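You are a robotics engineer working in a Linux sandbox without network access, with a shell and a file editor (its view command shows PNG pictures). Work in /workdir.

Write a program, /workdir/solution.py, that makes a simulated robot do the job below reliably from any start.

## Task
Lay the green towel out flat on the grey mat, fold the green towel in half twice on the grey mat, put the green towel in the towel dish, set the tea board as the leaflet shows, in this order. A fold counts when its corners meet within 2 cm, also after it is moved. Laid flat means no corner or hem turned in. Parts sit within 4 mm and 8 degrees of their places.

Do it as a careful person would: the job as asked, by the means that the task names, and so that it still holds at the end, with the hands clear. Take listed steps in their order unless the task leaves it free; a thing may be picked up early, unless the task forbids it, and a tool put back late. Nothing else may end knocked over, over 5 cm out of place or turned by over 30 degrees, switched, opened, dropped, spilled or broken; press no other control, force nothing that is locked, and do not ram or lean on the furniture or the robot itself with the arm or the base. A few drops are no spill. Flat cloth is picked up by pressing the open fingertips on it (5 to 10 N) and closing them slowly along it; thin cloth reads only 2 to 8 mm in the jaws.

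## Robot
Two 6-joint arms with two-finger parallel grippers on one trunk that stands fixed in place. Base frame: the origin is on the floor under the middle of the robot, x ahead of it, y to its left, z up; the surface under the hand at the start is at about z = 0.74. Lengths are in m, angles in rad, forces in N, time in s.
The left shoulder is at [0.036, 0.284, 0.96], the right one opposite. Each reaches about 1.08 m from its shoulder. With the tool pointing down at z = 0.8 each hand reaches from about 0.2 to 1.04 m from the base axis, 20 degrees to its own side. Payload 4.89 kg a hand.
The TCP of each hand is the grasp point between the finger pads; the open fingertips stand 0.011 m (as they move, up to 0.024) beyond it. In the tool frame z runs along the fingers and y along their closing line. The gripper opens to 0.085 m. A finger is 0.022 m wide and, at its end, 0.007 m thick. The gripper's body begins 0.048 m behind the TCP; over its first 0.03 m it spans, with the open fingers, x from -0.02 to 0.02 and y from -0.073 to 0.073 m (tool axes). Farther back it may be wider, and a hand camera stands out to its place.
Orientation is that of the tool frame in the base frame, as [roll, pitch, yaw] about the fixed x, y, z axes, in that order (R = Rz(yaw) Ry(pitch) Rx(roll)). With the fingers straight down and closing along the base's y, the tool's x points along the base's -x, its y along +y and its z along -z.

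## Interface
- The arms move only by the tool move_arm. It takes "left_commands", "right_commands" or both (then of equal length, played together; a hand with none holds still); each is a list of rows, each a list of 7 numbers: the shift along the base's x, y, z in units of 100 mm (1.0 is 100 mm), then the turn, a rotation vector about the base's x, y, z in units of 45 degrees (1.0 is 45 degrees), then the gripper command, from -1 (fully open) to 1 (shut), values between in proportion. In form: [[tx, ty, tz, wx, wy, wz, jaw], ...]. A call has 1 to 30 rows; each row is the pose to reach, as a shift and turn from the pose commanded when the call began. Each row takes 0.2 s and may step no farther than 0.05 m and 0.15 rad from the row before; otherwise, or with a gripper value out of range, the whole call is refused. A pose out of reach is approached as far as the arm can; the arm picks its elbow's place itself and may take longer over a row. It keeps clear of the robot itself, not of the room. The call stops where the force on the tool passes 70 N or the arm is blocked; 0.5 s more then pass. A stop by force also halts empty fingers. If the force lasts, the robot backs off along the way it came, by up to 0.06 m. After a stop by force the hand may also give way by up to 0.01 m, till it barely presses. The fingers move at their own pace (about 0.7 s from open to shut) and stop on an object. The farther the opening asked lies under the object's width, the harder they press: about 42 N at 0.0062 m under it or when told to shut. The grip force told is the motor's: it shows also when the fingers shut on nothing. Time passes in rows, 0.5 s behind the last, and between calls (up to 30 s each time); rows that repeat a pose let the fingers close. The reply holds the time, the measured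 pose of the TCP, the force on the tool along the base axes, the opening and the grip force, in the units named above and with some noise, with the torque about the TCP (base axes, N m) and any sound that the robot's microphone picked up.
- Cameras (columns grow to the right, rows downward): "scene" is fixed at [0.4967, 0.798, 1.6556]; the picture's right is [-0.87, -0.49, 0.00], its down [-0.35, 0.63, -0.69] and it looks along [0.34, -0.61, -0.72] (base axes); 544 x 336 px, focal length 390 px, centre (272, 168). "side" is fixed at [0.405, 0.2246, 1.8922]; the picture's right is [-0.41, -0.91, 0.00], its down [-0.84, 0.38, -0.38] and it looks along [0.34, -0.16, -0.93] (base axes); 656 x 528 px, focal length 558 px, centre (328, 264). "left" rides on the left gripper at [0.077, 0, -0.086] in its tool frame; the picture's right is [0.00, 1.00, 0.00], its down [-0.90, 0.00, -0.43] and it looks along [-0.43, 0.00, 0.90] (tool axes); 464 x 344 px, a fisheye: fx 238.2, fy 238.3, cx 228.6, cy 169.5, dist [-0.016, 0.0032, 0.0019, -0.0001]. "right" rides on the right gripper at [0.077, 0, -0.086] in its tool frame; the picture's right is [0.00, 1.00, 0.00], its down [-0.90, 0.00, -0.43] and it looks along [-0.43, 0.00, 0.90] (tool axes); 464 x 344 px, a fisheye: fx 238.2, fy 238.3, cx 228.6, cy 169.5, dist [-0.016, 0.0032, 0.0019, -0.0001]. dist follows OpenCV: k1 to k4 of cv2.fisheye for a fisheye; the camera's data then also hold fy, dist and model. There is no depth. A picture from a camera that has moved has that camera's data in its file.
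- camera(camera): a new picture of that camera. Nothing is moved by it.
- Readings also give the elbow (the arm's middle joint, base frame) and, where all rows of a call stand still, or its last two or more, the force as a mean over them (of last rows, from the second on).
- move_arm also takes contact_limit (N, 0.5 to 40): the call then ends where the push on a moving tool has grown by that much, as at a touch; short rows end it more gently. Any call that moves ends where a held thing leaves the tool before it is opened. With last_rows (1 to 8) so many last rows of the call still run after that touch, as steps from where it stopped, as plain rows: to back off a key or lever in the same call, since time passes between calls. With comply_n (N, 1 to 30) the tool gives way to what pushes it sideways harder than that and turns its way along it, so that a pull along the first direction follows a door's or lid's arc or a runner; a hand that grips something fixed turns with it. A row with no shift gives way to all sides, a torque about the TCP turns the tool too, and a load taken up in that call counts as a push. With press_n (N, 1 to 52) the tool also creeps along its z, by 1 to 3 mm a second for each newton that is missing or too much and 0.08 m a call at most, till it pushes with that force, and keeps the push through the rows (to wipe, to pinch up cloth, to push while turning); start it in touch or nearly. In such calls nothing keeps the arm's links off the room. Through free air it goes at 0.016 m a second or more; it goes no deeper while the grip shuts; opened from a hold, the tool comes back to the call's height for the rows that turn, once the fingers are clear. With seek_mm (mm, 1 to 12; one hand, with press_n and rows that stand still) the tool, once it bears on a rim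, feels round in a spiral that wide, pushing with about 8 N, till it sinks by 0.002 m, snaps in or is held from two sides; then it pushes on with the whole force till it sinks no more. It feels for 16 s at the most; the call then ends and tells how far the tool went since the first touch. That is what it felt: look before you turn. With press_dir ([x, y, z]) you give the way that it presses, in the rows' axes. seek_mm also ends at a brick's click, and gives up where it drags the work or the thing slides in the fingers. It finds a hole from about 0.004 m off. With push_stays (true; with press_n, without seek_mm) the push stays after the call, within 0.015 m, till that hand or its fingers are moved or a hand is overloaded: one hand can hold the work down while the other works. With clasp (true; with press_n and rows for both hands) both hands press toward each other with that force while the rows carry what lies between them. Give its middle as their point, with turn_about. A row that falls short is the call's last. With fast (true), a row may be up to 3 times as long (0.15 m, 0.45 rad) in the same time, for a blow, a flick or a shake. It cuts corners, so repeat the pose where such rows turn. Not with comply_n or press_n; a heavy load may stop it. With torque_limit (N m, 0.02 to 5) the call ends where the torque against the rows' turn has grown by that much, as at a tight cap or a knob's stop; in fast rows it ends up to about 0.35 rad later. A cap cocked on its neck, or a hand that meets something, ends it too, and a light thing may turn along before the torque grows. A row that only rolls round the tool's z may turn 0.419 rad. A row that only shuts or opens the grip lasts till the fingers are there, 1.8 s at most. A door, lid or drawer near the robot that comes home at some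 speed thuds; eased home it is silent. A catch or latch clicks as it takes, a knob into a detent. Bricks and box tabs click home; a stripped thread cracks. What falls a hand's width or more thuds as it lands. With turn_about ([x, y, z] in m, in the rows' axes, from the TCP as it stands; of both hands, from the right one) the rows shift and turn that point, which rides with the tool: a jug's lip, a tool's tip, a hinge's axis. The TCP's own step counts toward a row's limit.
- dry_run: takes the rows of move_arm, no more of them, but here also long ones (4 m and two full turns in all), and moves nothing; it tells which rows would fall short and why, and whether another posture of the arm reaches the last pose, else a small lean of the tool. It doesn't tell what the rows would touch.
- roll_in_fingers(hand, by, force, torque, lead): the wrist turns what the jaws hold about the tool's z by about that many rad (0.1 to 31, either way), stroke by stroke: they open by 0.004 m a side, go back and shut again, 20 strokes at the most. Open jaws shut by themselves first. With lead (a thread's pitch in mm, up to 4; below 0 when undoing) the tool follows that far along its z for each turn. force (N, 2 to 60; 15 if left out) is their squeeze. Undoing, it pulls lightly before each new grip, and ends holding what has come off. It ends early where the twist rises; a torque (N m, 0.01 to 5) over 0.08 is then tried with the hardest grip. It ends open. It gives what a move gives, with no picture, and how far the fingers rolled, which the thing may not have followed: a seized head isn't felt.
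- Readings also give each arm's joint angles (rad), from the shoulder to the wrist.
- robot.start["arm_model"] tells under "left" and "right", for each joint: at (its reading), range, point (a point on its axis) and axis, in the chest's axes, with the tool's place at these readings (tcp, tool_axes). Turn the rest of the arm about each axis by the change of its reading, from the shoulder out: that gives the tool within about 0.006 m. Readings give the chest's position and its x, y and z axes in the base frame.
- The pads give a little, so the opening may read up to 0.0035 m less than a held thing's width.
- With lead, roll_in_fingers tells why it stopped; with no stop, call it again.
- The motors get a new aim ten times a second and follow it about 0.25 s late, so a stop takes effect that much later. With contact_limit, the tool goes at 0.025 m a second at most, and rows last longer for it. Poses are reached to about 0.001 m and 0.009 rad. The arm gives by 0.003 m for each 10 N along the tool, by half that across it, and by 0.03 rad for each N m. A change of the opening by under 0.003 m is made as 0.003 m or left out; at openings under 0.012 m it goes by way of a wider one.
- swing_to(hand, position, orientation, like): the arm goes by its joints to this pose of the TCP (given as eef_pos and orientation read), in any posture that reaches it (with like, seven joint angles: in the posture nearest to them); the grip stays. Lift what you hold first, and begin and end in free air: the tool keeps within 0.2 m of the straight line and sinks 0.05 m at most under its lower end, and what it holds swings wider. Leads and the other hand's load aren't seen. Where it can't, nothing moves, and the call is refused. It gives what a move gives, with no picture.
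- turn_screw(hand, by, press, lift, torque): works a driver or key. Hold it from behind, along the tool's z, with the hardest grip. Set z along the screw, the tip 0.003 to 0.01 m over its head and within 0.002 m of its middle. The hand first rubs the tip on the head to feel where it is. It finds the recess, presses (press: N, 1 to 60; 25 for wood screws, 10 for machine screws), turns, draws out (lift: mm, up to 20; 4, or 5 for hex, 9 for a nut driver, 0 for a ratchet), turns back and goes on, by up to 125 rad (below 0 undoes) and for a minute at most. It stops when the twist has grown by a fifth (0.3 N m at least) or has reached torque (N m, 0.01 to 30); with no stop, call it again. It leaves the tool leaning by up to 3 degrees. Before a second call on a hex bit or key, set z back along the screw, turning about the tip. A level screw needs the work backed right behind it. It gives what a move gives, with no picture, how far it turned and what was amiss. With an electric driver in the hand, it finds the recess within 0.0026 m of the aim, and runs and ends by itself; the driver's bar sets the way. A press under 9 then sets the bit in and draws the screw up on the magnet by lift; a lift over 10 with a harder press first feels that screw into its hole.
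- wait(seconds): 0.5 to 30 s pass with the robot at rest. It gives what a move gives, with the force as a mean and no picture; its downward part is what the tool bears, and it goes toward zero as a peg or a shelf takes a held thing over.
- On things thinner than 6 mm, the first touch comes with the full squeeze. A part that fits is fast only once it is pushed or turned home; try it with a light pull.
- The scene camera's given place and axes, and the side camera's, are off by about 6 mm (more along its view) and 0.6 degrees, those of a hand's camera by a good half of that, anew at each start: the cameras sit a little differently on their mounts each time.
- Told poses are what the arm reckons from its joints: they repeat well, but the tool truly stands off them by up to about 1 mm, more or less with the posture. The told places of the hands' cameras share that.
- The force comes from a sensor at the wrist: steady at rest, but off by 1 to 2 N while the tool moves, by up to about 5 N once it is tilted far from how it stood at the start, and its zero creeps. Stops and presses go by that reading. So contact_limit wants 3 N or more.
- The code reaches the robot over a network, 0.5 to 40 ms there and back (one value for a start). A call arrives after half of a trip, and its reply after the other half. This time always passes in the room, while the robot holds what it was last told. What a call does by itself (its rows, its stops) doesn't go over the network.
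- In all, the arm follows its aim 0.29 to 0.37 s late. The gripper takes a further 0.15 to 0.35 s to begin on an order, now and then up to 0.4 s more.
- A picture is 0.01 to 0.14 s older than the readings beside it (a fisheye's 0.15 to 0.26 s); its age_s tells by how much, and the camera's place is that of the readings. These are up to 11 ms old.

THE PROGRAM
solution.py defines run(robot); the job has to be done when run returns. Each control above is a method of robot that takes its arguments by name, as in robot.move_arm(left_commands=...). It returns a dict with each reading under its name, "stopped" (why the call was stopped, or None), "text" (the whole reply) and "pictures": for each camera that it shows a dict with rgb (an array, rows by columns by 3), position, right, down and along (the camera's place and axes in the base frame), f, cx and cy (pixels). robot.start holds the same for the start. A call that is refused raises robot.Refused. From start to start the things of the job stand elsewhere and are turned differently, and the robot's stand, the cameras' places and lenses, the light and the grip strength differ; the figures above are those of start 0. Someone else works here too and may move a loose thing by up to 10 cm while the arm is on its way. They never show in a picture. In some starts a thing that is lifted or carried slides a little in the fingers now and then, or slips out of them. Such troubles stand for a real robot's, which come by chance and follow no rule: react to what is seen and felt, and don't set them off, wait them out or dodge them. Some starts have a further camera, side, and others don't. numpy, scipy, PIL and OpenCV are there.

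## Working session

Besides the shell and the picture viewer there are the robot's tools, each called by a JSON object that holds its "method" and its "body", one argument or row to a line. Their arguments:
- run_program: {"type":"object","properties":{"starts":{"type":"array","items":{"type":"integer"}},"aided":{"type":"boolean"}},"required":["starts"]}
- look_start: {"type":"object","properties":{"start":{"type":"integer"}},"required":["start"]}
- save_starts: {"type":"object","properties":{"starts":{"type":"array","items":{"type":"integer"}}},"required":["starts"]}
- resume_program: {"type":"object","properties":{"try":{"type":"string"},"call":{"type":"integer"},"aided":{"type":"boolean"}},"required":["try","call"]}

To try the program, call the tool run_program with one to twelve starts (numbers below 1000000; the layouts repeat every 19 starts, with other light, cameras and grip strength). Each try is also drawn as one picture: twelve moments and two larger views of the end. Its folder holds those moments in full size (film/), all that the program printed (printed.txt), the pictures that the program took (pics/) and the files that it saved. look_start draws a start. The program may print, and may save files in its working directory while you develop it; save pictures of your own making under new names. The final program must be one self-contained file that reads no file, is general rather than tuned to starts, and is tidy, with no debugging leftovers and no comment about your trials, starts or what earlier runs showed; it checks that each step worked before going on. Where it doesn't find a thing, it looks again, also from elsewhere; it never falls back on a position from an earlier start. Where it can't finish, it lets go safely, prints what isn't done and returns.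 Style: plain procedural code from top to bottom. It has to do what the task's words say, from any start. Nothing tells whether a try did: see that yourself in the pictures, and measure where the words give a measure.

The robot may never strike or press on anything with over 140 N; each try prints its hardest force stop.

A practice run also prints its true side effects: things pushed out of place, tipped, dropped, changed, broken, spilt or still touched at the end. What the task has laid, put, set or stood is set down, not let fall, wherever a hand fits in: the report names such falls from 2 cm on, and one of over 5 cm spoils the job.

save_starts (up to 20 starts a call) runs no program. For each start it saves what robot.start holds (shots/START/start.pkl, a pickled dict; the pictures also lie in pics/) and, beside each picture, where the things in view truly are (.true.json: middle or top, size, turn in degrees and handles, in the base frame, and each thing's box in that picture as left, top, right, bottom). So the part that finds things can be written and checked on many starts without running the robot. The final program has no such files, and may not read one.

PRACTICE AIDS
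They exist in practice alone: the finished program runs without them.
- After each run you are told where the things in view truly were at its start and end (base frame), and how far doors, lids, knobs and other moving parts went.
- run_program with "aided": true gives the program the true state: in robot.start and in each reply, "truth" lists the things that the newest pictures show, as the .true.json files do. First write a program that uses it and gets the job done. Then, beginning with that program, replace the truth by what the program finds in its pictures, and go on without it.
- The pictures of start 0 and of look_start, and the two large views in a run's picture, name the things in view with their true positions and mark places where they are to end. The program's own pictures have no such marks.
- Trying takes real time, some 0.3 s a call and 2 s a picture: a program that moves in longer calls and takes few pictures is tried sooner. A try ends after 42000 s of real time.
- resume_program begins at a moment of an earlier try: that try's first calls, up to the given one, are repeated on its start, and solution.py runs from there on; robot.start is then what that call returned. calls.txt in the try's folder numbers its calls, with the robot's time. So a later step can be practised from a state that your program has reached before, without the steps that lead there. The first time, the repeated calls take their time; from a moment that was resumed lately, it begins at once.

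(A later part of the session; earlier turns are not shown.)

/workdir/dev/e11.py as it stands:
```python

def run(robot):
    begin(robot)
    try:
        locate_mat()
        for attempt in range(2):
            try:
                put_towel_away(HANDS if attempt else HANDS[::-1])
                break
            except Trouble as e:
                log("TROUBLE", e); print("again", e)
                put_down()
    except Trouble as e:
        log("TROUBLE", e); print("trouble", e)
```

View /workdir/v/a.png

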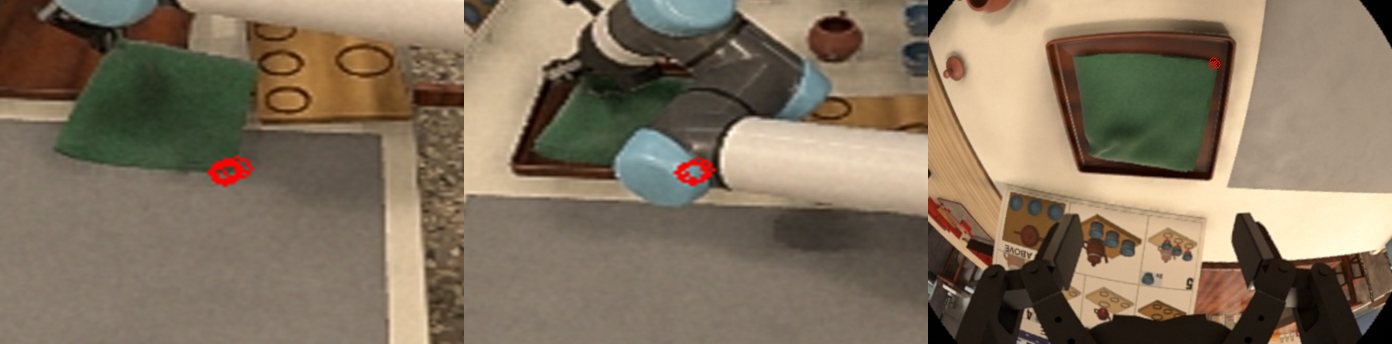

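```bash
cd /workdir && cat mk.sh && wc -l dev/lib.py dev/see.py dev/tsee.py dev/fl.py dev/f5.py dev/tea.py dev/dbg.py dev/e11.py dev/e21.py && cat dev/lib.py
```

```text
#!/bin/bash
cd /workdir; cat dev/lib.py dev/see.py dev/dbg.py "$@" > solution.py; python3 -m py_compile solution.py
  282 dev/lib.py
  229 dev/see.py
   85 dev/tsee.py
  365 dev/fl.py
  144 dev/f5.py
  246 dev/tea.py
   44 dev/dbg.py
   14 dev/e11.py
   14 dev/e21.py
 1423 total
import re

import numpy as np
import cv2
from scipy import ndimage, optimize
from scipy.spatial.transform import Rotation as Rot

HANDS = ("left", "right")
DOWN = np.diag([-1.0, 1.0, -1.0])
UP = np.array([0.0, 0.0, 1.0])
TOP = 0.741
MAT = 0.42
DISH = 0.205
TOWEL = 0.317
BOARD = (0.176, 0.138)
TABLE = 0.74
BOARD_TOP = 0.756
S = {}


class Trouble(Exception):
    """A step did not go as it should."""


def V(*a):
    return np.array(a, float)


def flat(a):
    return V(np.cos(a), np.sin(a), 0)


def lifted(p, z=0.0):
    return V(p[0], p[1], z)


def angle(v):
    return np.arctan2(v[1], v[0])


def wrap(a):
    return (a + np.pi) % (2 * np.pi) - np.pi


def unit(v):
    v = np.asarray(v, float)
    return v / (np.linalg.norm(v) + 1e-12)


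def turn(axis, angle):
    return Rot.from_rotvec(unit(axis) * angle).as_matrix()


def tool(yaw=0.0, lean=0.0, toward=0.0):
    """Fingers down, turned by yaw, then leaned so that they point toward that heading."""
    return turn([np.sin(toward), -np.cos(toward), 0], lean) @ turn([0, 0, 1], yaw) @ DOWN


def begin(robot):
    S.update(robot=robot, now=robot.start, laden=False, jaw={}, fix={h: np.zeros(6) for h in HANDS})
    for h in HANDS:
        w = robot.start[h + "_gripper_width"]
        S["jaw"][h] = 0.0 if w < 0.015 else w


def pose(h):
    r = S["now"]
    return np.array(r[h + "_eef_pos"]), Rot.from_euler("xyz", r[h + "_orientation"]).as_matrix()


def note(r):
    S["now"] = r
    return r


def rows_for(h, path):
    p0, R0 = pose(h)
    return [[*((p - p0) / 0.1), *(Rot.from_matrix(R @ R0.T).as_rotvec() / (np.pi / 4)),
             float(np.clip(1 - 2 * w / 0.085, -1, 1))] for p, R, w in path]


def between(h, a, b, t, twist=0.0):
    rv = Rot.from_matrix(b[1] @ a[1].T).as_rotvec()
    return (a[0] + (b[0] - a[0]) * t, Rot.from_rotvec(rv * t).as_matrix() @ a[1] @ turn([0, 0, 1], twist * t),
            a[2] + (b[2] - a[2]) * t)


def unwinding(h, a, b):
    """The whole turn about the tool's z, if any, that keeps the last joint off its stop between two poses."""
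    rolls = [links(h, *between(h, a, b, t)[:2])["roll"] for t in np.linspace(0, 1, 9)]
    return np.unwrap(rolls)[-1] - rolls[-1]


def move(left=None, right=None, step=0.045, spin=0.14, hold=0, **opts):
    """Each hand gets a list of waypoints (p, R, opening); None entries keep the last."""
    goals = {h: g for h, g in (("left", left), ("right", right)) if g is not None}
    goals = {h: (g if isinstance(g, list) else [g]) for h, g in goals.items()}
    last = {h: (*pose(h), S["jaw"][h]) for h in goals}
    paths = {h: [] for h in goals}
    for k in range(max(map(len, goals.values()))):
        nxt, twist, n = {}, {}, 1
        for h, g in goals.items():
            w = tuple(g[min(k, len(g) - 1)]) + (None,) * 3
            nxt[h] = tuple(last[h][i] if w[i] is None else w[i] for i in range(3))
            twist[h] = unwinding(h, last[h], nxt[h])
            turned = between(h, last[h], nxt[h], 0.01, twist[h])[1] @ last[h][1].T
            n = max(n, np.linalg.norm(nxt[h][0] - last[h][0]) / step, 100 * Rot.from_matrix(turned).magnitude() / spin)
        n = int(np.ceil(n))
        for h in goals:
            paths[h] += [between(h, last[h], nxt[h], t, twist[h]) for t in np.arange(1, n + 1) / n]
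        last = nxt
    for h in goals:
        paths[h] += [paths[h][-1]] * hold
    for h in goals:
        for p, R, _ in paths[h]:
            if not feasible(h, p, R, -0.003):
                log("INFEASIBLE", h, p.round(3), {k: np.round(v, 3).tolist() for k, v in links(h, p, R).items() if k not in ("elbow", "across")})
                raise Trouble("a place is out of the " + h + " arm's reach")
    for first in range(0, len(paths[h]), 30):
        rows = {h: paths[h][first:first + 30] for h in goals}
        try:
            r = note(S["robot"].move_arm(**{h + "_commands": rows_for(h, rows[h]) for h in goals}, **opts))
        except S["robot"].Refused as refusal:
            raise Trouble(str(refusal))
        why = r["stopped"] or ""
        row = re.search(r"row (\d+)", why)
        last = (int(row[1]) if row else len(rows[h])) - 1
        S["jaw"].update({h: rows[h][last][2] for h in goals})
        if S["laden"] and not squeezes("right"):
            say("LOST")
            raise Trouble("a thing slipped out of the fingers")
        if "left the tool" in why:
            say("flicker")
            return move(**{h: paths[h][first + last:] for h in goals}, step=step, spin=spin, **opts)
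        if why and "contact_limit" in opts:
            break
        if why or "out of reach" in r["text"]:
            say("STOPPED")
            raise Trouble(why or "an arm fell short")
    return r


def go(h, *way, **opts):
    return move(**{h: list(way)}, **opts)


def shot(h, name=""):
    return corrected(S["robot"].camera(camera=h)["pictures"][h], S["fix"][h])


def axes(pic):
    return np.array([pic["right"], pic["down"], pic["along"]], float)


def project(pic, P):
    q = (np.asarray(P, float) - pic["position"]) @ axes(pic).T
    if "dist" not in pic:
        return q[..., :2] / np.maximum(q[..., 2:], 1e-6) * pic["f"] + [pic["cx"], pic["cy"]]
    r = np.hypot(q[..., 0], q[..., 1]) + 1e-12
    t = np.arctan2(r, q[..., 2])
    d = t * (1 + sum(k * t ** (2 * i + 2) for i, k in enumerate(pic["dist"]))) / r
    return q[..., :2] * d[..., None] * [pic["f"], pic["fy"]] + [pic["cx"], pic["cy"]]


def rays(pic, uv):
    m = (np.asarray(uv, float) - [pic["cx"], pic["cy"]]) / [pic["f"], pic.get("fy", pic["f"])]
    if "dist" not in pic:
        q = np.concatenate([m, np.ones_like(m[..., :1])], -1)
    else:
        d = np.linalg.norm(m, axis=-1, keepdims=True) + 1e-12
        t = d
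        for _ in range(5):
            t = d / (1 + sum(k * t ** (2 * i + 2) for i, k in enumerate(pic["dist"])))
        q = np.concatenate([m / d * np.sin(t), np.cos(t)], -1)
    q = q @ axes(pic)
    return q / np.linalg.norm(q, axis=-1, keepdims=True)


def on_plane(pic, uv, z):
    d = rays(pic, uv)
    return pic["position"] + d * ((z - pic["position"][2]) / d[..., 2:])


def links(h, p, R):
    """Elbow, forearm end and wrist centre for a tool pose, the reach to spare and the last joint's turn."""
    model = S["robot"].start["arm_model"][h]
    base = np.array(model["point"][0]) + S["robot"].start["chest position"]
    side = 1.0 if h == "right" else -1.0
    wrist = p - 0.242 * R[:, 2]
    d = wrist - base
    a = np.arctan2(d[1], d[0]) - side * np.arcsin(min(1.0, 0.134 / np.hypot(d[0], d[1])))
    out, across = np.array([np.cos(a), np.sin(a), 0]), np.array([-np.sin(a), np.cos(a), 0])
    u = unit(np.cross(R[:, 2], across))
    end = wrist - 0.1 * u - side * 0.134 * across
    r, z = (end - base) @ out, (end - base)[2]
    far = np.hypot(r, z)
    rise = np.arctan2(z, r) + np.arccos(np.clip((far ** 2 + 0.425 ** 2 - 0.392 ** 2) / (0.85 * far), -1, 1))
    elbow = base + 0.425 * (np.cos(rise) * out + [0, 0, np.sin(rise)])
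    bend = np.arctan2(u[2], u @ out) - np.arctan2((end - elbow)[2], (end - elbow) @ out)
    return dict(elbow=elbow, end=end, wrist=wrist, across=side * across, spare=0.817 - far, bend=bend,
                roll=np.arctan2(-R[:, 1] @ u, -R[:, 0] @ u), skew=abs(R[:, 2] @ across))


def feasible(h, p, R, spare=0.015):
    k = links(h, p, R)
    clear = all(k[j][2] > 0.872 - max(0, 0.565 - k[j][0]) for j in ("end", "wrist"))
    return clear and k["spare"] > spare and k["skew"] < 0.93 and abs(k["roll"]) < 3.03 and k["bend"] < 3.12 - 3 * spare


def width(h):
    return S["now"][h + "_gripper_width"]


def squeezes(h):
    return S["now"][h + "_finger_force"] > 4


def heading(h, p):
    """The direction in which the arm stretches to reach p."""
    base = np.array(S["robot"].start["arm_model"][h]["point"][0]) + S["robot"].start["chest position"]
    d = (p - base)[:2]
    return angle(d) + (1 if h == "left" else -1) * np.arcsin(0.134 / np.linalg.norm(d))


def point(head, lean, roll=0.0):
    """Fingers leaned from straight down toward a heading, then rolled about their own line."""
    return tool(head, lean, head) @ turn(UP, roll)


def upright(h, p, yaw, level=0.62, spare=0.016, least=0.0):
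    """Fingers down and turned by yaw; leaned only as far as the reach needs, up to level about their closing line."""
    out = flat(heading(h, p))
    side = flat(yaw) * (1 if flat(yaw) @ out > 0 else -1)
    for k in np.arange(least, 1.2, 0.02):
        R = turn(np.cross(out, UP), max(0, k - level)) @ tool(yaw, min(k, level), angle(side))
        if links(h, over(p, R, 0.0), R)["spare"] > spare:
            break
    return R


def tip_length(opening):
    """How far the fingertips stand beyond the TCP."""
    return 0.024 - 0.05715 * (1 - np.sqrt(1 - ((opening / 2 - 0.0054) / 0.05715) ** 2))


def fingertips(h):
    p, R = pose(h)
    return p + R[:, 2] * tip_length(min(width(h), 0.085))


def over(p, R, opening):
    """The TCP's place at which the lowest point between the fingertips is at p."""
    return p - R[:, 2] * tip_length(opening) - R[:, 0] * 0.011 * np.clip(-R[2, 0] * 10, -1, 1)


def resting(p, R, opening=0.0):
    """The waypoint that brings the lower fingertip to p's height."""
    return over(p + UP * abs(R[2, 1]) * (opening / 2 + 0.007), R, opening), R, opening


def tips(h, p, yaw, opening=0.0, **leaning):
    """The waypoint that brings the fingertips to p, as upright as the reach allows."""
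    return resting(p, upright(h, p, yaw, **leaning), opening)


def at_height(h, z):
    """The waypoint straight over or under the hand at that height, drawn in as far as the reach needs."""
    p, R = pose(h)
    p = lifted(p, z)
    while links(h, p, R)["spare"] < 0.005:
        p = p - 0.004 * flat(heading(h, p))
    return (p,)


def above(h, z):
    return at_height(h, max(pose(h)[0][2], z))


def wrench(h):
    """The force on the tool, and the torque about the middle between the fingertips."""
    force, torque = (V(*S["now"][h + key]) for key in ("_wrist_force", "_torque"))
    return force, torque - np.cross(fingertips(h) - pose(h)[0], force)
```

```bash
cd /workdir && cat dev/dbg.py dev/e11.py dev/e21.py && cat dev/fl.py
```

```text
import pickle as _pk, time as _time
_N = [0]
_T0 = _time.time()
def log(*a):
    with open("log.txt", "a") as f: print(*a, file=f)

def truth(name, r=None):
    r = r or S["now"]
    return [x for x in (r.get("truth") or []) if x["name"] == name]

def shot(cam, name=""):
    r = S["robot"].camera(camera=cam)
    if cam not in r["pictures"]: return
    raw = r["pictures"][cam]
    p = corrected(raw, S["fix"].get(cam, np.zeros(6))); p["truth"] = r.get("truth"); p["tcp"] = {h: pose(h) for h in HANDS}; p["fix"] = S["fix"].get(cam); p["mat"] = S.get("mat")
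    _N[0] += 1
    _pk.dump(p, open(f"k{_N[0]:03d}_{cam}_{name}.pkl", "wb"))
    t = truth("green towel", r)
    if t:
        o = S["own"] = np.array(t[0]["own_corners"])
        log("   towel", name, "open", t[0].get("lies_open"), "own", t[0].get("own_corners"), "top", t[0].get("top_z"), "spread %.3f" % np.linalg.norm(o[:, None] - o, axis=-1).max(), "k%d" % _N[0])
    return p
snap = shot

def say(tag, r=None):
    r = r or S["now"]
    extra = [l for l in r["text"].split("\n") if not l.startswith(("left_", "right_", "time_s", "chest", "stopped")) and "joints allow" not in l]
    log(tag, "t=%.1f" % r["time_s"], "wall=%.0f" % (_time.time() - _T0), (r["stopped"] or "")[:60], *[f"| {h[0]} {r[h+'_eef_pos']} F{r[h+'_wrist_force']} w={r[h+'_gripper_width']}" for h in HANDS], *extra)

def which():
    sig = {0:0.5228,1:0.5703,2:0.6114,3:0.6881,4:0.6177,5:0.5573,6:0.5538,7:0.6676,8:0.5516,9:0.6831,10:0.5944,11:0.6646,12:0.6473,13:0.6341,14:0.5341,15:0.5735,16:0.5489,17:0.6543,18:0.5749}
    return min(sig, key=lambda k: abs(sig[k] - S["robot"].start["left_eef_pos"][0]))

def compare(pic, kind, place, spout=None):
    name = {'teapot': 'clay teapot', 'strainer': 'tea strainer', 'lid': 'teapot lid', 'cup': 'tasting cup'}.get(kind, 'tea board')
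    ts = [t for t in (pic.get("truth") or []) if t["name"] == name]
    if place is None or not ts: return log("   true", kind, place, "-")
    if name == 'tea board':
        t = ts[0]; a = np.radians(t["yaw"])
        ts = [dict(t, centre=V(*t["centre"]) + u * flat(a) + v * flat(a + np.pi / 2)) for u, v in ((0, .0355), (-.061, -.041), (0, -.041), (.061, -.041))]
    t = min(ts, key=lambda t: np.linalg.norm((V(*t["centre"]) - place)[:2]))
    log("   true", kind, "error", ((place - t["centre"])[:2] * 1000).round(1), "foot", t["foot_top_z"][0], "tilt", t["tilt"], "yaw", t["yaw"],
        "spout error %.1f" % np.degrees(wrap(spout - np.radians(t["yaw"] + 180))) if kind == "teapot" and spout is not None else "")

def run(robot):
    begin(robot)
    try:
        locate_mat()
        for attempt in range(2):
            try:
                put_towel_away(HANDS if attempt else HANDS[::-1])
                break
            except Trouble as e:
                log("TROUBLE", e); print("again", e)
                put_down()
    except Trouble as e:
        log("TROUBLE", e); print("trouble", e)

def run(robot):
    begin(robot)
    try:
        locate_mat()
        go("left", (on_mat(-0.3, 0.15, 0.38), point(-0.1, 0.5)))
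        go("right", above("right", 0.95), (on_mat(-0.06, -0.47, 0.28), facing(np.pi, 0.05), 0.085), hold=2)
        d = find_dish(shot("right", "dish"), on_mat(0.05, -0.3))
        S["dish"] = d[0], turn(UP, d[1])
        set_board()
        go("right", above("right", 0.95), (on_mat(-0.06, -0.4, 0.24), facing(np.pi, 0.05), 0.085), hold=2)
        p = shot("right", "end"); say("end")
    except Trouble as e:
        log("TROUBLE", e); print("trouble", e)


def on_mat(x, y, z=0.0):
    """A place given from the mat's middle, with its height over the mat."""
    return S["mat"] + [x, y, TOP + z]


def survey(name=""):
    """The towel's outline as the left hand sees it from over the mat."""
    for y in (0, -0.05):
        go("left", above("left", 0.86), (on_mat(-0.11, y, 0.35), point(0, 0.1), 0.085), hold=2)
        rim = outline(shot("left", name), S["mat"])
        if rim is not None:
            return rim
    raise Trouble("the green towel does not lie on the mat")


def parking(h):
    """The waypoints that take a hand out of the other one's way."""
    return [above(h, 0.86), (on_mat(-0.3, 0.15, 0.38), point(-0.1, 0.5)) if h == "left" else (on_mat(-0.27, -0.36, 0.22), point(0.8, 0.3))]


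def locate_mat():
    """Finds the mat, and learns from its edges how both hand cameras sit on their mounts."""
    move(left=above("left", 1.09), right=above("right", 1.12))
    for y in (0.35, 0.1, 0.6):
        go("left", (V(0.72, y, 1.09), point(0, 0.12), 0.085), hold=2)
        pics = [shot("left", "cal")]
        found = find_mat(pics[0], V(0.8, y))
        if found:
            break
    else:
        raise Trouble("the grey mat was not found")
    S["mat"] = found[0]
    for side in (-1, 1):
        go("left", (on_mat(-0.04, -0.05 * side, 0.22), tool(side * 1.5)), hold=2)
        pics.append(shot("left", "cal"))
    S["fix"]["left"], S["mat"], yaw = calibrate(pics, *found)
    go("left", *parking("left"))
    pics = []
    for x, y, z, spin in ((-0.17, -0.16, 0.33, 0.7), (-0.14, -0.15, 0.2, 2.2), (-0.1, -0.2, 0.2, -0.8)):
        go("right", tips("right", on_mat(x, y, z), spin, 0.085, level=0), hold=2)
        pics.append(shot("right", "cal"))
    S["fix"]["right"] = calibrate(pics, S["mat"], yaw)[0]
    board = find_board(pics[-1], on_mat(-0.1, -0.3))
    S["edge"] = S["mat"][1] - MAT / 2 + 0.015
    if board:
        S["edge"] = max(S["edge"], board[0][1] + abs(V(np.sin(board[1]), np.cos(board[1]))) @ BOARD / 2 + 0.03)
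    S["front"], S["side"] = S["mat"][0] - 0.243, S["mat"][1] - 0.68
    S["lane"] = max(min(S["mat"][1] - 0.03, 0.4), S["edge"] - 0.008 + TOWEL / 2)


def pressing(force):
    return dict(press_n=force, press_dir=[0, 0, -1])


def stand(jobs, opening, force=7, height=0.08):
    """The open fingertips are set down and levelled till both press. A job is their middle, closing direction and the tool's axes."""
    rise = dict.fromkeys(jobs, 0.0)

    def aim(h, height=0.0):
        middle, out, R = jobs[h]
        R = turn(np.cross(UP, out), rise[h] / (opening + 0.007)) @ R
        behind = lifted(R[:, 2]) * max(0, height - 0.01) / R[2, 2]
        return over(lifted(middle, TOP + height) + behind, R, opening), R, opening

    move(**{h: [aim(h, height), aim(h, 0.025)] for h in jobs}, hold=3)
    free = {h: wrench(h) for h in jobs}
    move(**{h: [aim(h, 0.01), aim(h, 0.003)] for h in jobs}, contact_limit=6)
    for _ in range(6):
        move(**{h: (None, aim(h)[1]) for h in jobs}, hold=3, **pressing(force))
        push = {h: (wrench(h)[0] - free[h][0])[2] for h in jobs}
        share = {h: (free[h][1] - wrench(h)[1]) @ np.cross(UP, jobs[h][1]) / max(2, push[h]) / (opening / 2 + 0.0035) for h in jobs}
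        log("   share", *["%s %.2f F%.1f rise%.1f z%.4f lean%.2f" % (h[0], share[h], push[h], rise[h] * 1000, fingertips(h)[2], np.arccos(-pose(h)[1][2, 2])) for h in jobs])
        if all(push[h] > 0.65 * force and abs(share[h]) < 0.55 for h in jobs):
            break
        for h in jobs:
            rise[h] -= 0.0006 * np.clip(share[h], -1, 1) * (push[h] > 0.5 * force)


def gather(hands, opening, force=7, lift=0.03, advance=None):
    """The fingertips close slowly while they press, at first advancing, and lift the ridge of cloth that rises between them."""
    move(**{h: [(pose(h)[0] + (advance[h] * min(1, (opening - w) / 0.02) if advance else 0), None, w)
                for w in np.linspace(opening, 0, int(opening / 0.004) + 1)[1:]] for h in hands}, hold=2, **pressing(force))
    move(**{h: above(h, pose(h)[0][2] + lift) for h in hands})
    log("RESULT", {h[0]: width(h) for h in hands})


def pinch(jobs, opening, force=7, lift=0.03):
    stand(jobs, opening, force)
    gather(list(jobs), opening, force, lift)


def grip(h, middle, out, yaw, least=0.0, spare=0.02):
    """A job for pinch, with the fingers as upright as the reach allows; at its limit they are turned a little, to stay level."""
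    toward = np.sign(np.sin(2 * (heading(h, middle) - yaw)))
    for skew in np.arange(0, 0.55, 0.05):
        R = upright(h, lifted(middle, TOP), yaw + toward * skew, spare=spare, least=least)
        if abs(R[2, 1]) < 1e-6:
            break
    return middle, turn(UP, toward * skew) @ out, R


def holds(h):
    return S["jaw"][h] == 0 and width(h) > 0.0005


def over_heap(h, place):
    """The tool's axes for a pinch at that place. The right hand leans so that its forearm stays over this table."""
    if h == "left":
        return upright(h, place, heading(h, place), spare=0.03, least=0.1)
    lean = 0.15
    while lean < 0.5 and links(h, place, point(-1.1, lean))["end"][1] < S["side"] + 0.02:
        lean += 0.03
    R = point(-1.1, lean)
    while lean < 0.7 and not feasible(h, over(place, R, 0.04), R, 0.03):
        lean += 0.03
        R = point(-0.6, lean)
    return R


def lift_heap(h):
    """The hand pinches the towel well inside its rim, if it lies on that hand's part of the table."""
    place, half = (on_mat(0, -0.08), 0.33) if h == "left" else (on_mat(0.1, -0.55), 0.25)
    go(h, above(h, 1.1), (lifted(place, 1.1) + [-0.1, 0.06, 0], tool(0, 0.25), 0.085), hold=2)
    for attempt in range(9):
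        mask = towel_mask(shot(h, "heap"), place, half, TOP + 0.01)
        depth = ndimage.distance_transform_edt(mask) if mask is not None else np.zeros((1, 1))
        inner = np.argwhere(depth > min(30 + 3 * attempt, max(20, depth.max() - 3)))[:, ::-1] * 0.001 + place[:2] - half
        inner = inner[inner[:, 0] > S["front"] + 0.02]
        if not len(inner):
            break
        found = lifted(inner[np.argmin(np.linalg.norm(inner - S["mat"][:2], axis=1) if h == "left" else inner @ flat(-0.45)[:2])], TOP)
        moved, place, R = np.linalg.norm(found - place), found, over_heap(h, found)
        log("heap", h, found, moved)
        if moved < 0.03 and pose(h)[0][2] < 1.0:
            pinch({h: (place, R[:, 1], R)}, 0.04, lift=0.1)
            if width(h) > 0.0019 - 0.0001 * attempt:
                return True
            go(h, at_height(h, TOP + 0.04), (None, None, 0.04), hold=3)
        go(h, (place - 0.2 * R[:, 2] + [0, 0.01, 0], R, 0.085), hold=2)
    go(h, above(h, 1.1), *parking(h)[1:])
    return False


def pick_up(hands):
    """The hands look for the towel in that order, and it ends up hanging from the right one."""
    h = next((h for h in hands if lift_heap(h)), None)
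    if h is None:
        raise Trouble("the green towel was not found or could not be picked up")
    if h == "right":
        go("right", above("right", 1.03), (on_mat(-0.01, -0.45, 0.48), point(0.3, 0.9)),
           (on_mat(-0.07, -0.22, 0.62), point(heading("right", on_mat(-0.07, -0.22)), 1.35)))
    else:
        go("left", above("left", 1.15))
        hang_from_left()
        catch_lowest("right", 0.55, 1.7)
        pass_over("right")


def withdraw(hands=HANDS):
    """The open fingers rise slowly off the towel, and the right hand makes way."""
    move(**{h: above(h, min(pose(h)[0][2], 0.83) + 0.03) for h in hands}, step=0.01)
    move(**{h: above(h, 0.86) for h in hands})
    if "right" in hands:
        go("right", *parking("right"))


def put_down():
    """Whatever the hands still hold of the towel is lowered onto the mat and let go, and both draw back."""
    keeper = next((h for h in HANDS if holds(h) and pose(h)[0][2] > 0.82), None)
    for hands in [[h for h in HANDS if h != keeper]] + [[keeper]] * bool(keeper):
        if keeper in hands:
            go(keeper, above(keeper, 1.25), *[tips(keeper, on_mat(-0.08, -0.1, z), heading(keeper, S["mat"]), least=0.2) for z in (0.5, 0.03)])
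        move(**{h: (None, None, max(0.05, S["jaw"][h])) for h in hands}, hold=3)
        withdraw(hands)
        if "left" in hands:
            go("left", *parking("left"))


def catch_lowest(h, head, lean):
    """The hand takes the lowest tip of the towel that hangs from the other. Gives the length that hung."""
    other = HANDS[h == "left"]
    for attempt in range(4):
        top, pics = fingertips(other), []
        for swing in (-0.5, 0.0, 0.5):
            go(h, (lifted(top, 1.14) - 0.16 * flat(head + swing), point(head + swing, 1.2), 0.07), hold=2 + 12 * (not pics))
            pics.append(shot(h, "hang"))
        tip = hanging_tip(pics, top)
        if not holds(other) or tip is None and top[2] < 1.37:
            raise Trouble("the towel fell")
        if tip is None:
            go(other, at_height(other, pose(other)[0][2] + 1.35 - top[2]), step=0.03)
            continue
        log("TIP", h[0], tip.round(3), "len %.3f" % (top[2] - tip[2]), *([(tip - S["own"][np.argmin(np.linalg.norm(S["own"] - tip, axis=1))]).round(3), "lowest", S["own"][:, 2].min()] if "own" in S else []))
        change = np.clip(top[2] + 1.11 - tip[2], 1.34, 1.55) - top[2]
        if abs(change) > 0.015:
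            go(other, at_height(other, pose(other)[0][2] + change), step=0.03)
            if abs(change) > 0.09:
                continue
            tip = tip + fingertips(other) - top
        aim, slope = tip + 0.008 * UP, lean
        while slope > 1.4 and not feasible(h, aim - 0.1 * unit(point(head, slope)[:, 2] + flat(head)), point(head, slope)):
            slope -= 0.05
        R = point(head, slope)
        go(h, (aim - 0.1 * unit(R[:, 2] + flat(head)), R), (aim - 0.05 * R[:, 2],), (aim - 0.004 * R[:, 2],))
        go(h, (None, None, 0.0)); say("corner")
        if holds(h):
            return fingertips(other)[2] - tip[2]
        snap(h, "missed")
        go(h, (None, None, 0.07), (aim - 0.13 * flat(head),), hold=2)
    raise Trouble("no corner of the hanging towel could be caught")


def hang_from_left():
    p, R = pose("right")
    high = V(S["mat"][0] - 0.13, 0.6 * S["mat"][1] + 0.01, 1.5)
    move(left=[(lifted(high, 1.3) + [0, 0.04, 0], point(0.0, 1.2, 2.5)), (high, point(0.25, 1.14, 2.85))],
         right=[(p - 0.1 * R[:, 2] - [0, 0.03, 0],), (lifted(high, 1.14) - 0.18 * flat(0.1), point(0.1, 1.2), 0.07)])


def pass_over(keeper):
    """Both hands come level with the towel slack between them, and the other one lets go."""
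    apart = max(0.17, 0.8 * np.linalg.norm(pose("left")[0] - pose("right")[0])) * V(0.15, -0.99, 0)
    if keeper == "left":
        p = on_mat(-0.07, -0.06, 0.5)
        move(left=(p, point(-0.3, 1.5, 1.4)), right=(p + apart, point(0.5, 1.2)))
    else:
        p = on_mat(-0.07, -0.24, 0.58)
        move(left=(p - apart, point(0.0, 1.2, 2.0)), right=(p, point(heading("right", p), 1.35)))
    go(HANDS[keeper == "left"], (None, None, 0.07))
    if keeper == "right":
        p, R = pose("left")
        go("left", (p - 0.1 * R[:, 2],), (on_mat(-0.26, -0.05, 0.4), point(-0.3, 1.2)))


def take_diagonal():
    """Starting from the right hand's hold, the hands take the lowest tip in turn until they hold opposite corners."""
    for _ in range(4):
        catch_lowest("left", -0.3, 2.0)
        pass_over("left")
        hang_from_left()
        if catch_lowest("right", 0.55, 1.7) > 1.17 * TOWEL:
            return
        pass_over("right")
    raise Trouble("the towel did not hang out by a corner")


def cloth_frame(along, normal, bend):
    """The tool's axes when the cloth leaves the jaws along that line, bent by that much from the fingers."""
    t = V(-np.sin(bend), 0, -np.cos(bend))
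    return np.c_[along, normal, np.cross(along, normal)] @ np.c_[t, [0, 1, 0], np.cross(t, [0, 1, 0])].T


def lay_triangle():
    """The towel is laid doubled along its diagonal, its free corners away from the robot; the right hand keeps its corner."""
    (pl, Rl), (pr, Rr) = pose("left"), pose("right")
    span = np.linalg.norm(pl - pr) - 0.01
    along, ahead = flat(1.36), flat(1.36 - np.pi / 2)

    def both(forward, height, pitch, span, rise=0.0):
        p = on_mat(-0.2, -0.22, 0.06 + height) + ahead * forward
        normal = -UP * np.cos(pitch) - ahead * np.sin(pitch)
        return (p + along * span + rise * UP, cloth_frame(-along, -normal, 1.75)), (p, cloth_frame(along, normal, 1.7))

    left, right = both(0.24, 0.26, 0.15, span)
    ways = dict(left=[], right=[])
    for t in (0.25, 0.5, 0.75, 1.0):
        middle = (pl + pr) / 2 * (1 - t) + (left[0] + right[0]) / 2 * t
        half = unit(unit(pl - pr) * (1 - t) + along * t) * span / 2
        ways["left"].append((middle + half, between("left", (pl, Rl, 0), (*left, 0), t)[1]))
        ways["right"].append((middle - half, between("right", (pr, Rr, 0), (*right, 0), t)[1]))
    move(**ways)
    way = [both(*w, span + 0.02, rise) for *w, rise in
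           ((0.24, 0.19, 0.35, 0), (0.17, 0.13, 0.55, 0), (0.02, 0.01, 0.85, 0.03), (0, 0, 0.85, 0.04))]
    move(left=[w[0] for w in way], right=[w[1] for w in way], step=0.03); say("triangle")
    p, R = pose("left")
    go("left", (p - 0.03 * along,), (None, None, 0.05), (None,), (None,), (p - 0.05 * R[:, 2] + 0.06 * UP,))


def take_apex():
    """The left hand pinches the upper one of the triangle's two free corners."""
    for attempt in range(3):
        apex = max(vertices(survey("triangle")), key=lambda v: v["p"] @ flat(1.36 - np.pi / 2), default=None)
        if apex is None or not holds("right"):
            break
        hem = -apex["before"]
        inward = np.cross(UP, hem)
        middle = apex["p"] - hem * (0.018 + 0.008 * attempt) + inward * (0.031 + 0.004 * attempt)
        yaw = angle(hem) if hem[1] > -0.3 else angle(-hem)
        pinch({"left": grip("left", middle, inward, yaw)}, 0.04)
        if holds("left"):
            return
    raise Trouble("the towel's free corner could not be pinched")


def lay_sheet():
    """The towel, held by two neighbouring corners, is set down at its far hem and laid toward the robot.

    The held hem is let go beyond the table's edge, where it hangs out straight.
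    """
    far = V(S["front"] + TOWEL - 0.04, S["lane"] - TOWEL / 2 + 0.03, TOP)

    def both(back, height, span):
        t = np.clip((0.3 - height) / 0.28, 0, 1)
        p = far + [-back, 0, height]
        return {"left": (p + [0, span, 0.004 * t], tool(np.pi / 2, 0.35 + 0.3 * t)),
                "right": (p + [0.01 * t, 0, 0], point(0.68, 1.3 - 0.6 * min(1, 1.3 * t), -2.05 + 0.45 * t))}

    def apart():
        return np.linalg.norm((pose("left")[0] - pose("right")[0])[:2])

    move(**{h: [above(h, 1.0), w] for h, w in both(0.05, 0.35, min(TOWEL - 0.06, apart())).items()})
    go("left", (pose("left")[0] + [0, 0.06, 0],), contact_limit=3.5, step=0.02); say("stretched")
    span = apart() - 0.006
    log("span", span, far)
    move(**both(0, 0.325, span), step=0.02, hold=7)
    snap("left", "sheet")
    way = [both(back, height, span) for back, height in ((0.005, 0.295), (0.11, 0.19), (0.21, 0.09), (0.275, 0.04), (0.318, 0.005))]
    move(**{h: [w[h] for w in way] for h in HANDS}, step=0.025); say("laid")
    snap("left", "laid")
    move(**{h: (None, None, 0.04) for h in HANDS}, hold=4)
    move(**{h: [(pose(h)[0] - 0.05 * pose(h)[1][:, 2],)] for h in HANDS}, step=0.015)
    move(left=above("left", 0.95), right=parking("right"))


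def walk_on():
    """Tugs at the two far corners in turn draw the towel onto the mat and smooth it. Gives its corners."""
    goals = {k: V(S["mat"][0] + 0.128, S["lane"] + side * TOWEL / 2, 0) for k, side in ((1, -1), (2, 1))}
    for _ in range(14):
        rim = survey("walk")
        tops = extremes(rim)
        if np.linalg.norm(tops[1] - tops[2]) < 0.8 * TOWEL or min(tops[1][0], tops[2][0]) < S["front"] + 0.13:
            raise Trouble("the towel did not come down spread out")
        lag = {k: goals[k][0] - tops[k][0] for k in goals}
        k = max(lag, key=lag.get)
        if lag[k] < 0.009:
            break
        drift = (goals[1] + goals[2] - tops[1] - tops[2])[1] / 2
        stroke = min(lag[k] + 0.004, lag[k] - lag[3 - k] + 0.032, 0.065)
        side = 2 * k - 3
        way = V(stroke, side * 0.25 * stroke + np.clip(drift, -0.25 * stroke, 0.25 * stroke), 0)
        log("   walk", k, "lag %.3f %.3f" % (lag[1], lag[2]), "hem %.3f" % np.linalg.norm(tops[1] - tops[2]), way.round(3))
        tug(tops[k] - [0.03, side * 0.043, 0], way)
    corners, sides, blunt = measure(rim)
    log("FLAT", sides.round(3), "blunt %.3f" % blunt, (corners.mean(0) - S["mat"]).round(3), angle(corners[1] - corners[0]).round(2))
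    if sides.min() < TOWEL - 0.014 or blunt > 0.014 or abs(corners - S["mat"]).max() > MAT / 2 + 0.008:
        raise Trouble("the towel does not lie flat on the mat")
    return corners


def tug(start, way, force=11, opening=0.04):
    """The left hand's parted fingertips press on the cloth and slide it along."""
    down = dict(press_n=force, press_dir=[0, 0, -1])
    R = upright("left", lifted(start + way, TOP), 0.0, spare=0.02)
    go("left", *[resting(lifted(start, TOP + z), R, opening) for z in (0.07, 0.015)], hold=1)
    go("left", resting(lifted(start, TOP + 0.003), R, opening), step=0.008)
    go("left", (None,), hold=2, **down)
    go("left", (pose("left")[0] + way,), step=min(0.01, np.linalg.norm(way) / 2.9), hold=1, **down)


def measure(rim):
    """The corners of an outline's rectangle, its two sides, and how far the outline keeps from the worst corner."""
    corners = box(rim)
    return corners, np.linalg.norm(corners[[1, 3]] - corners[0], axis=1), max(np.linalg.norm(rim - c[:2], axis=1).min() for c in corners)
```

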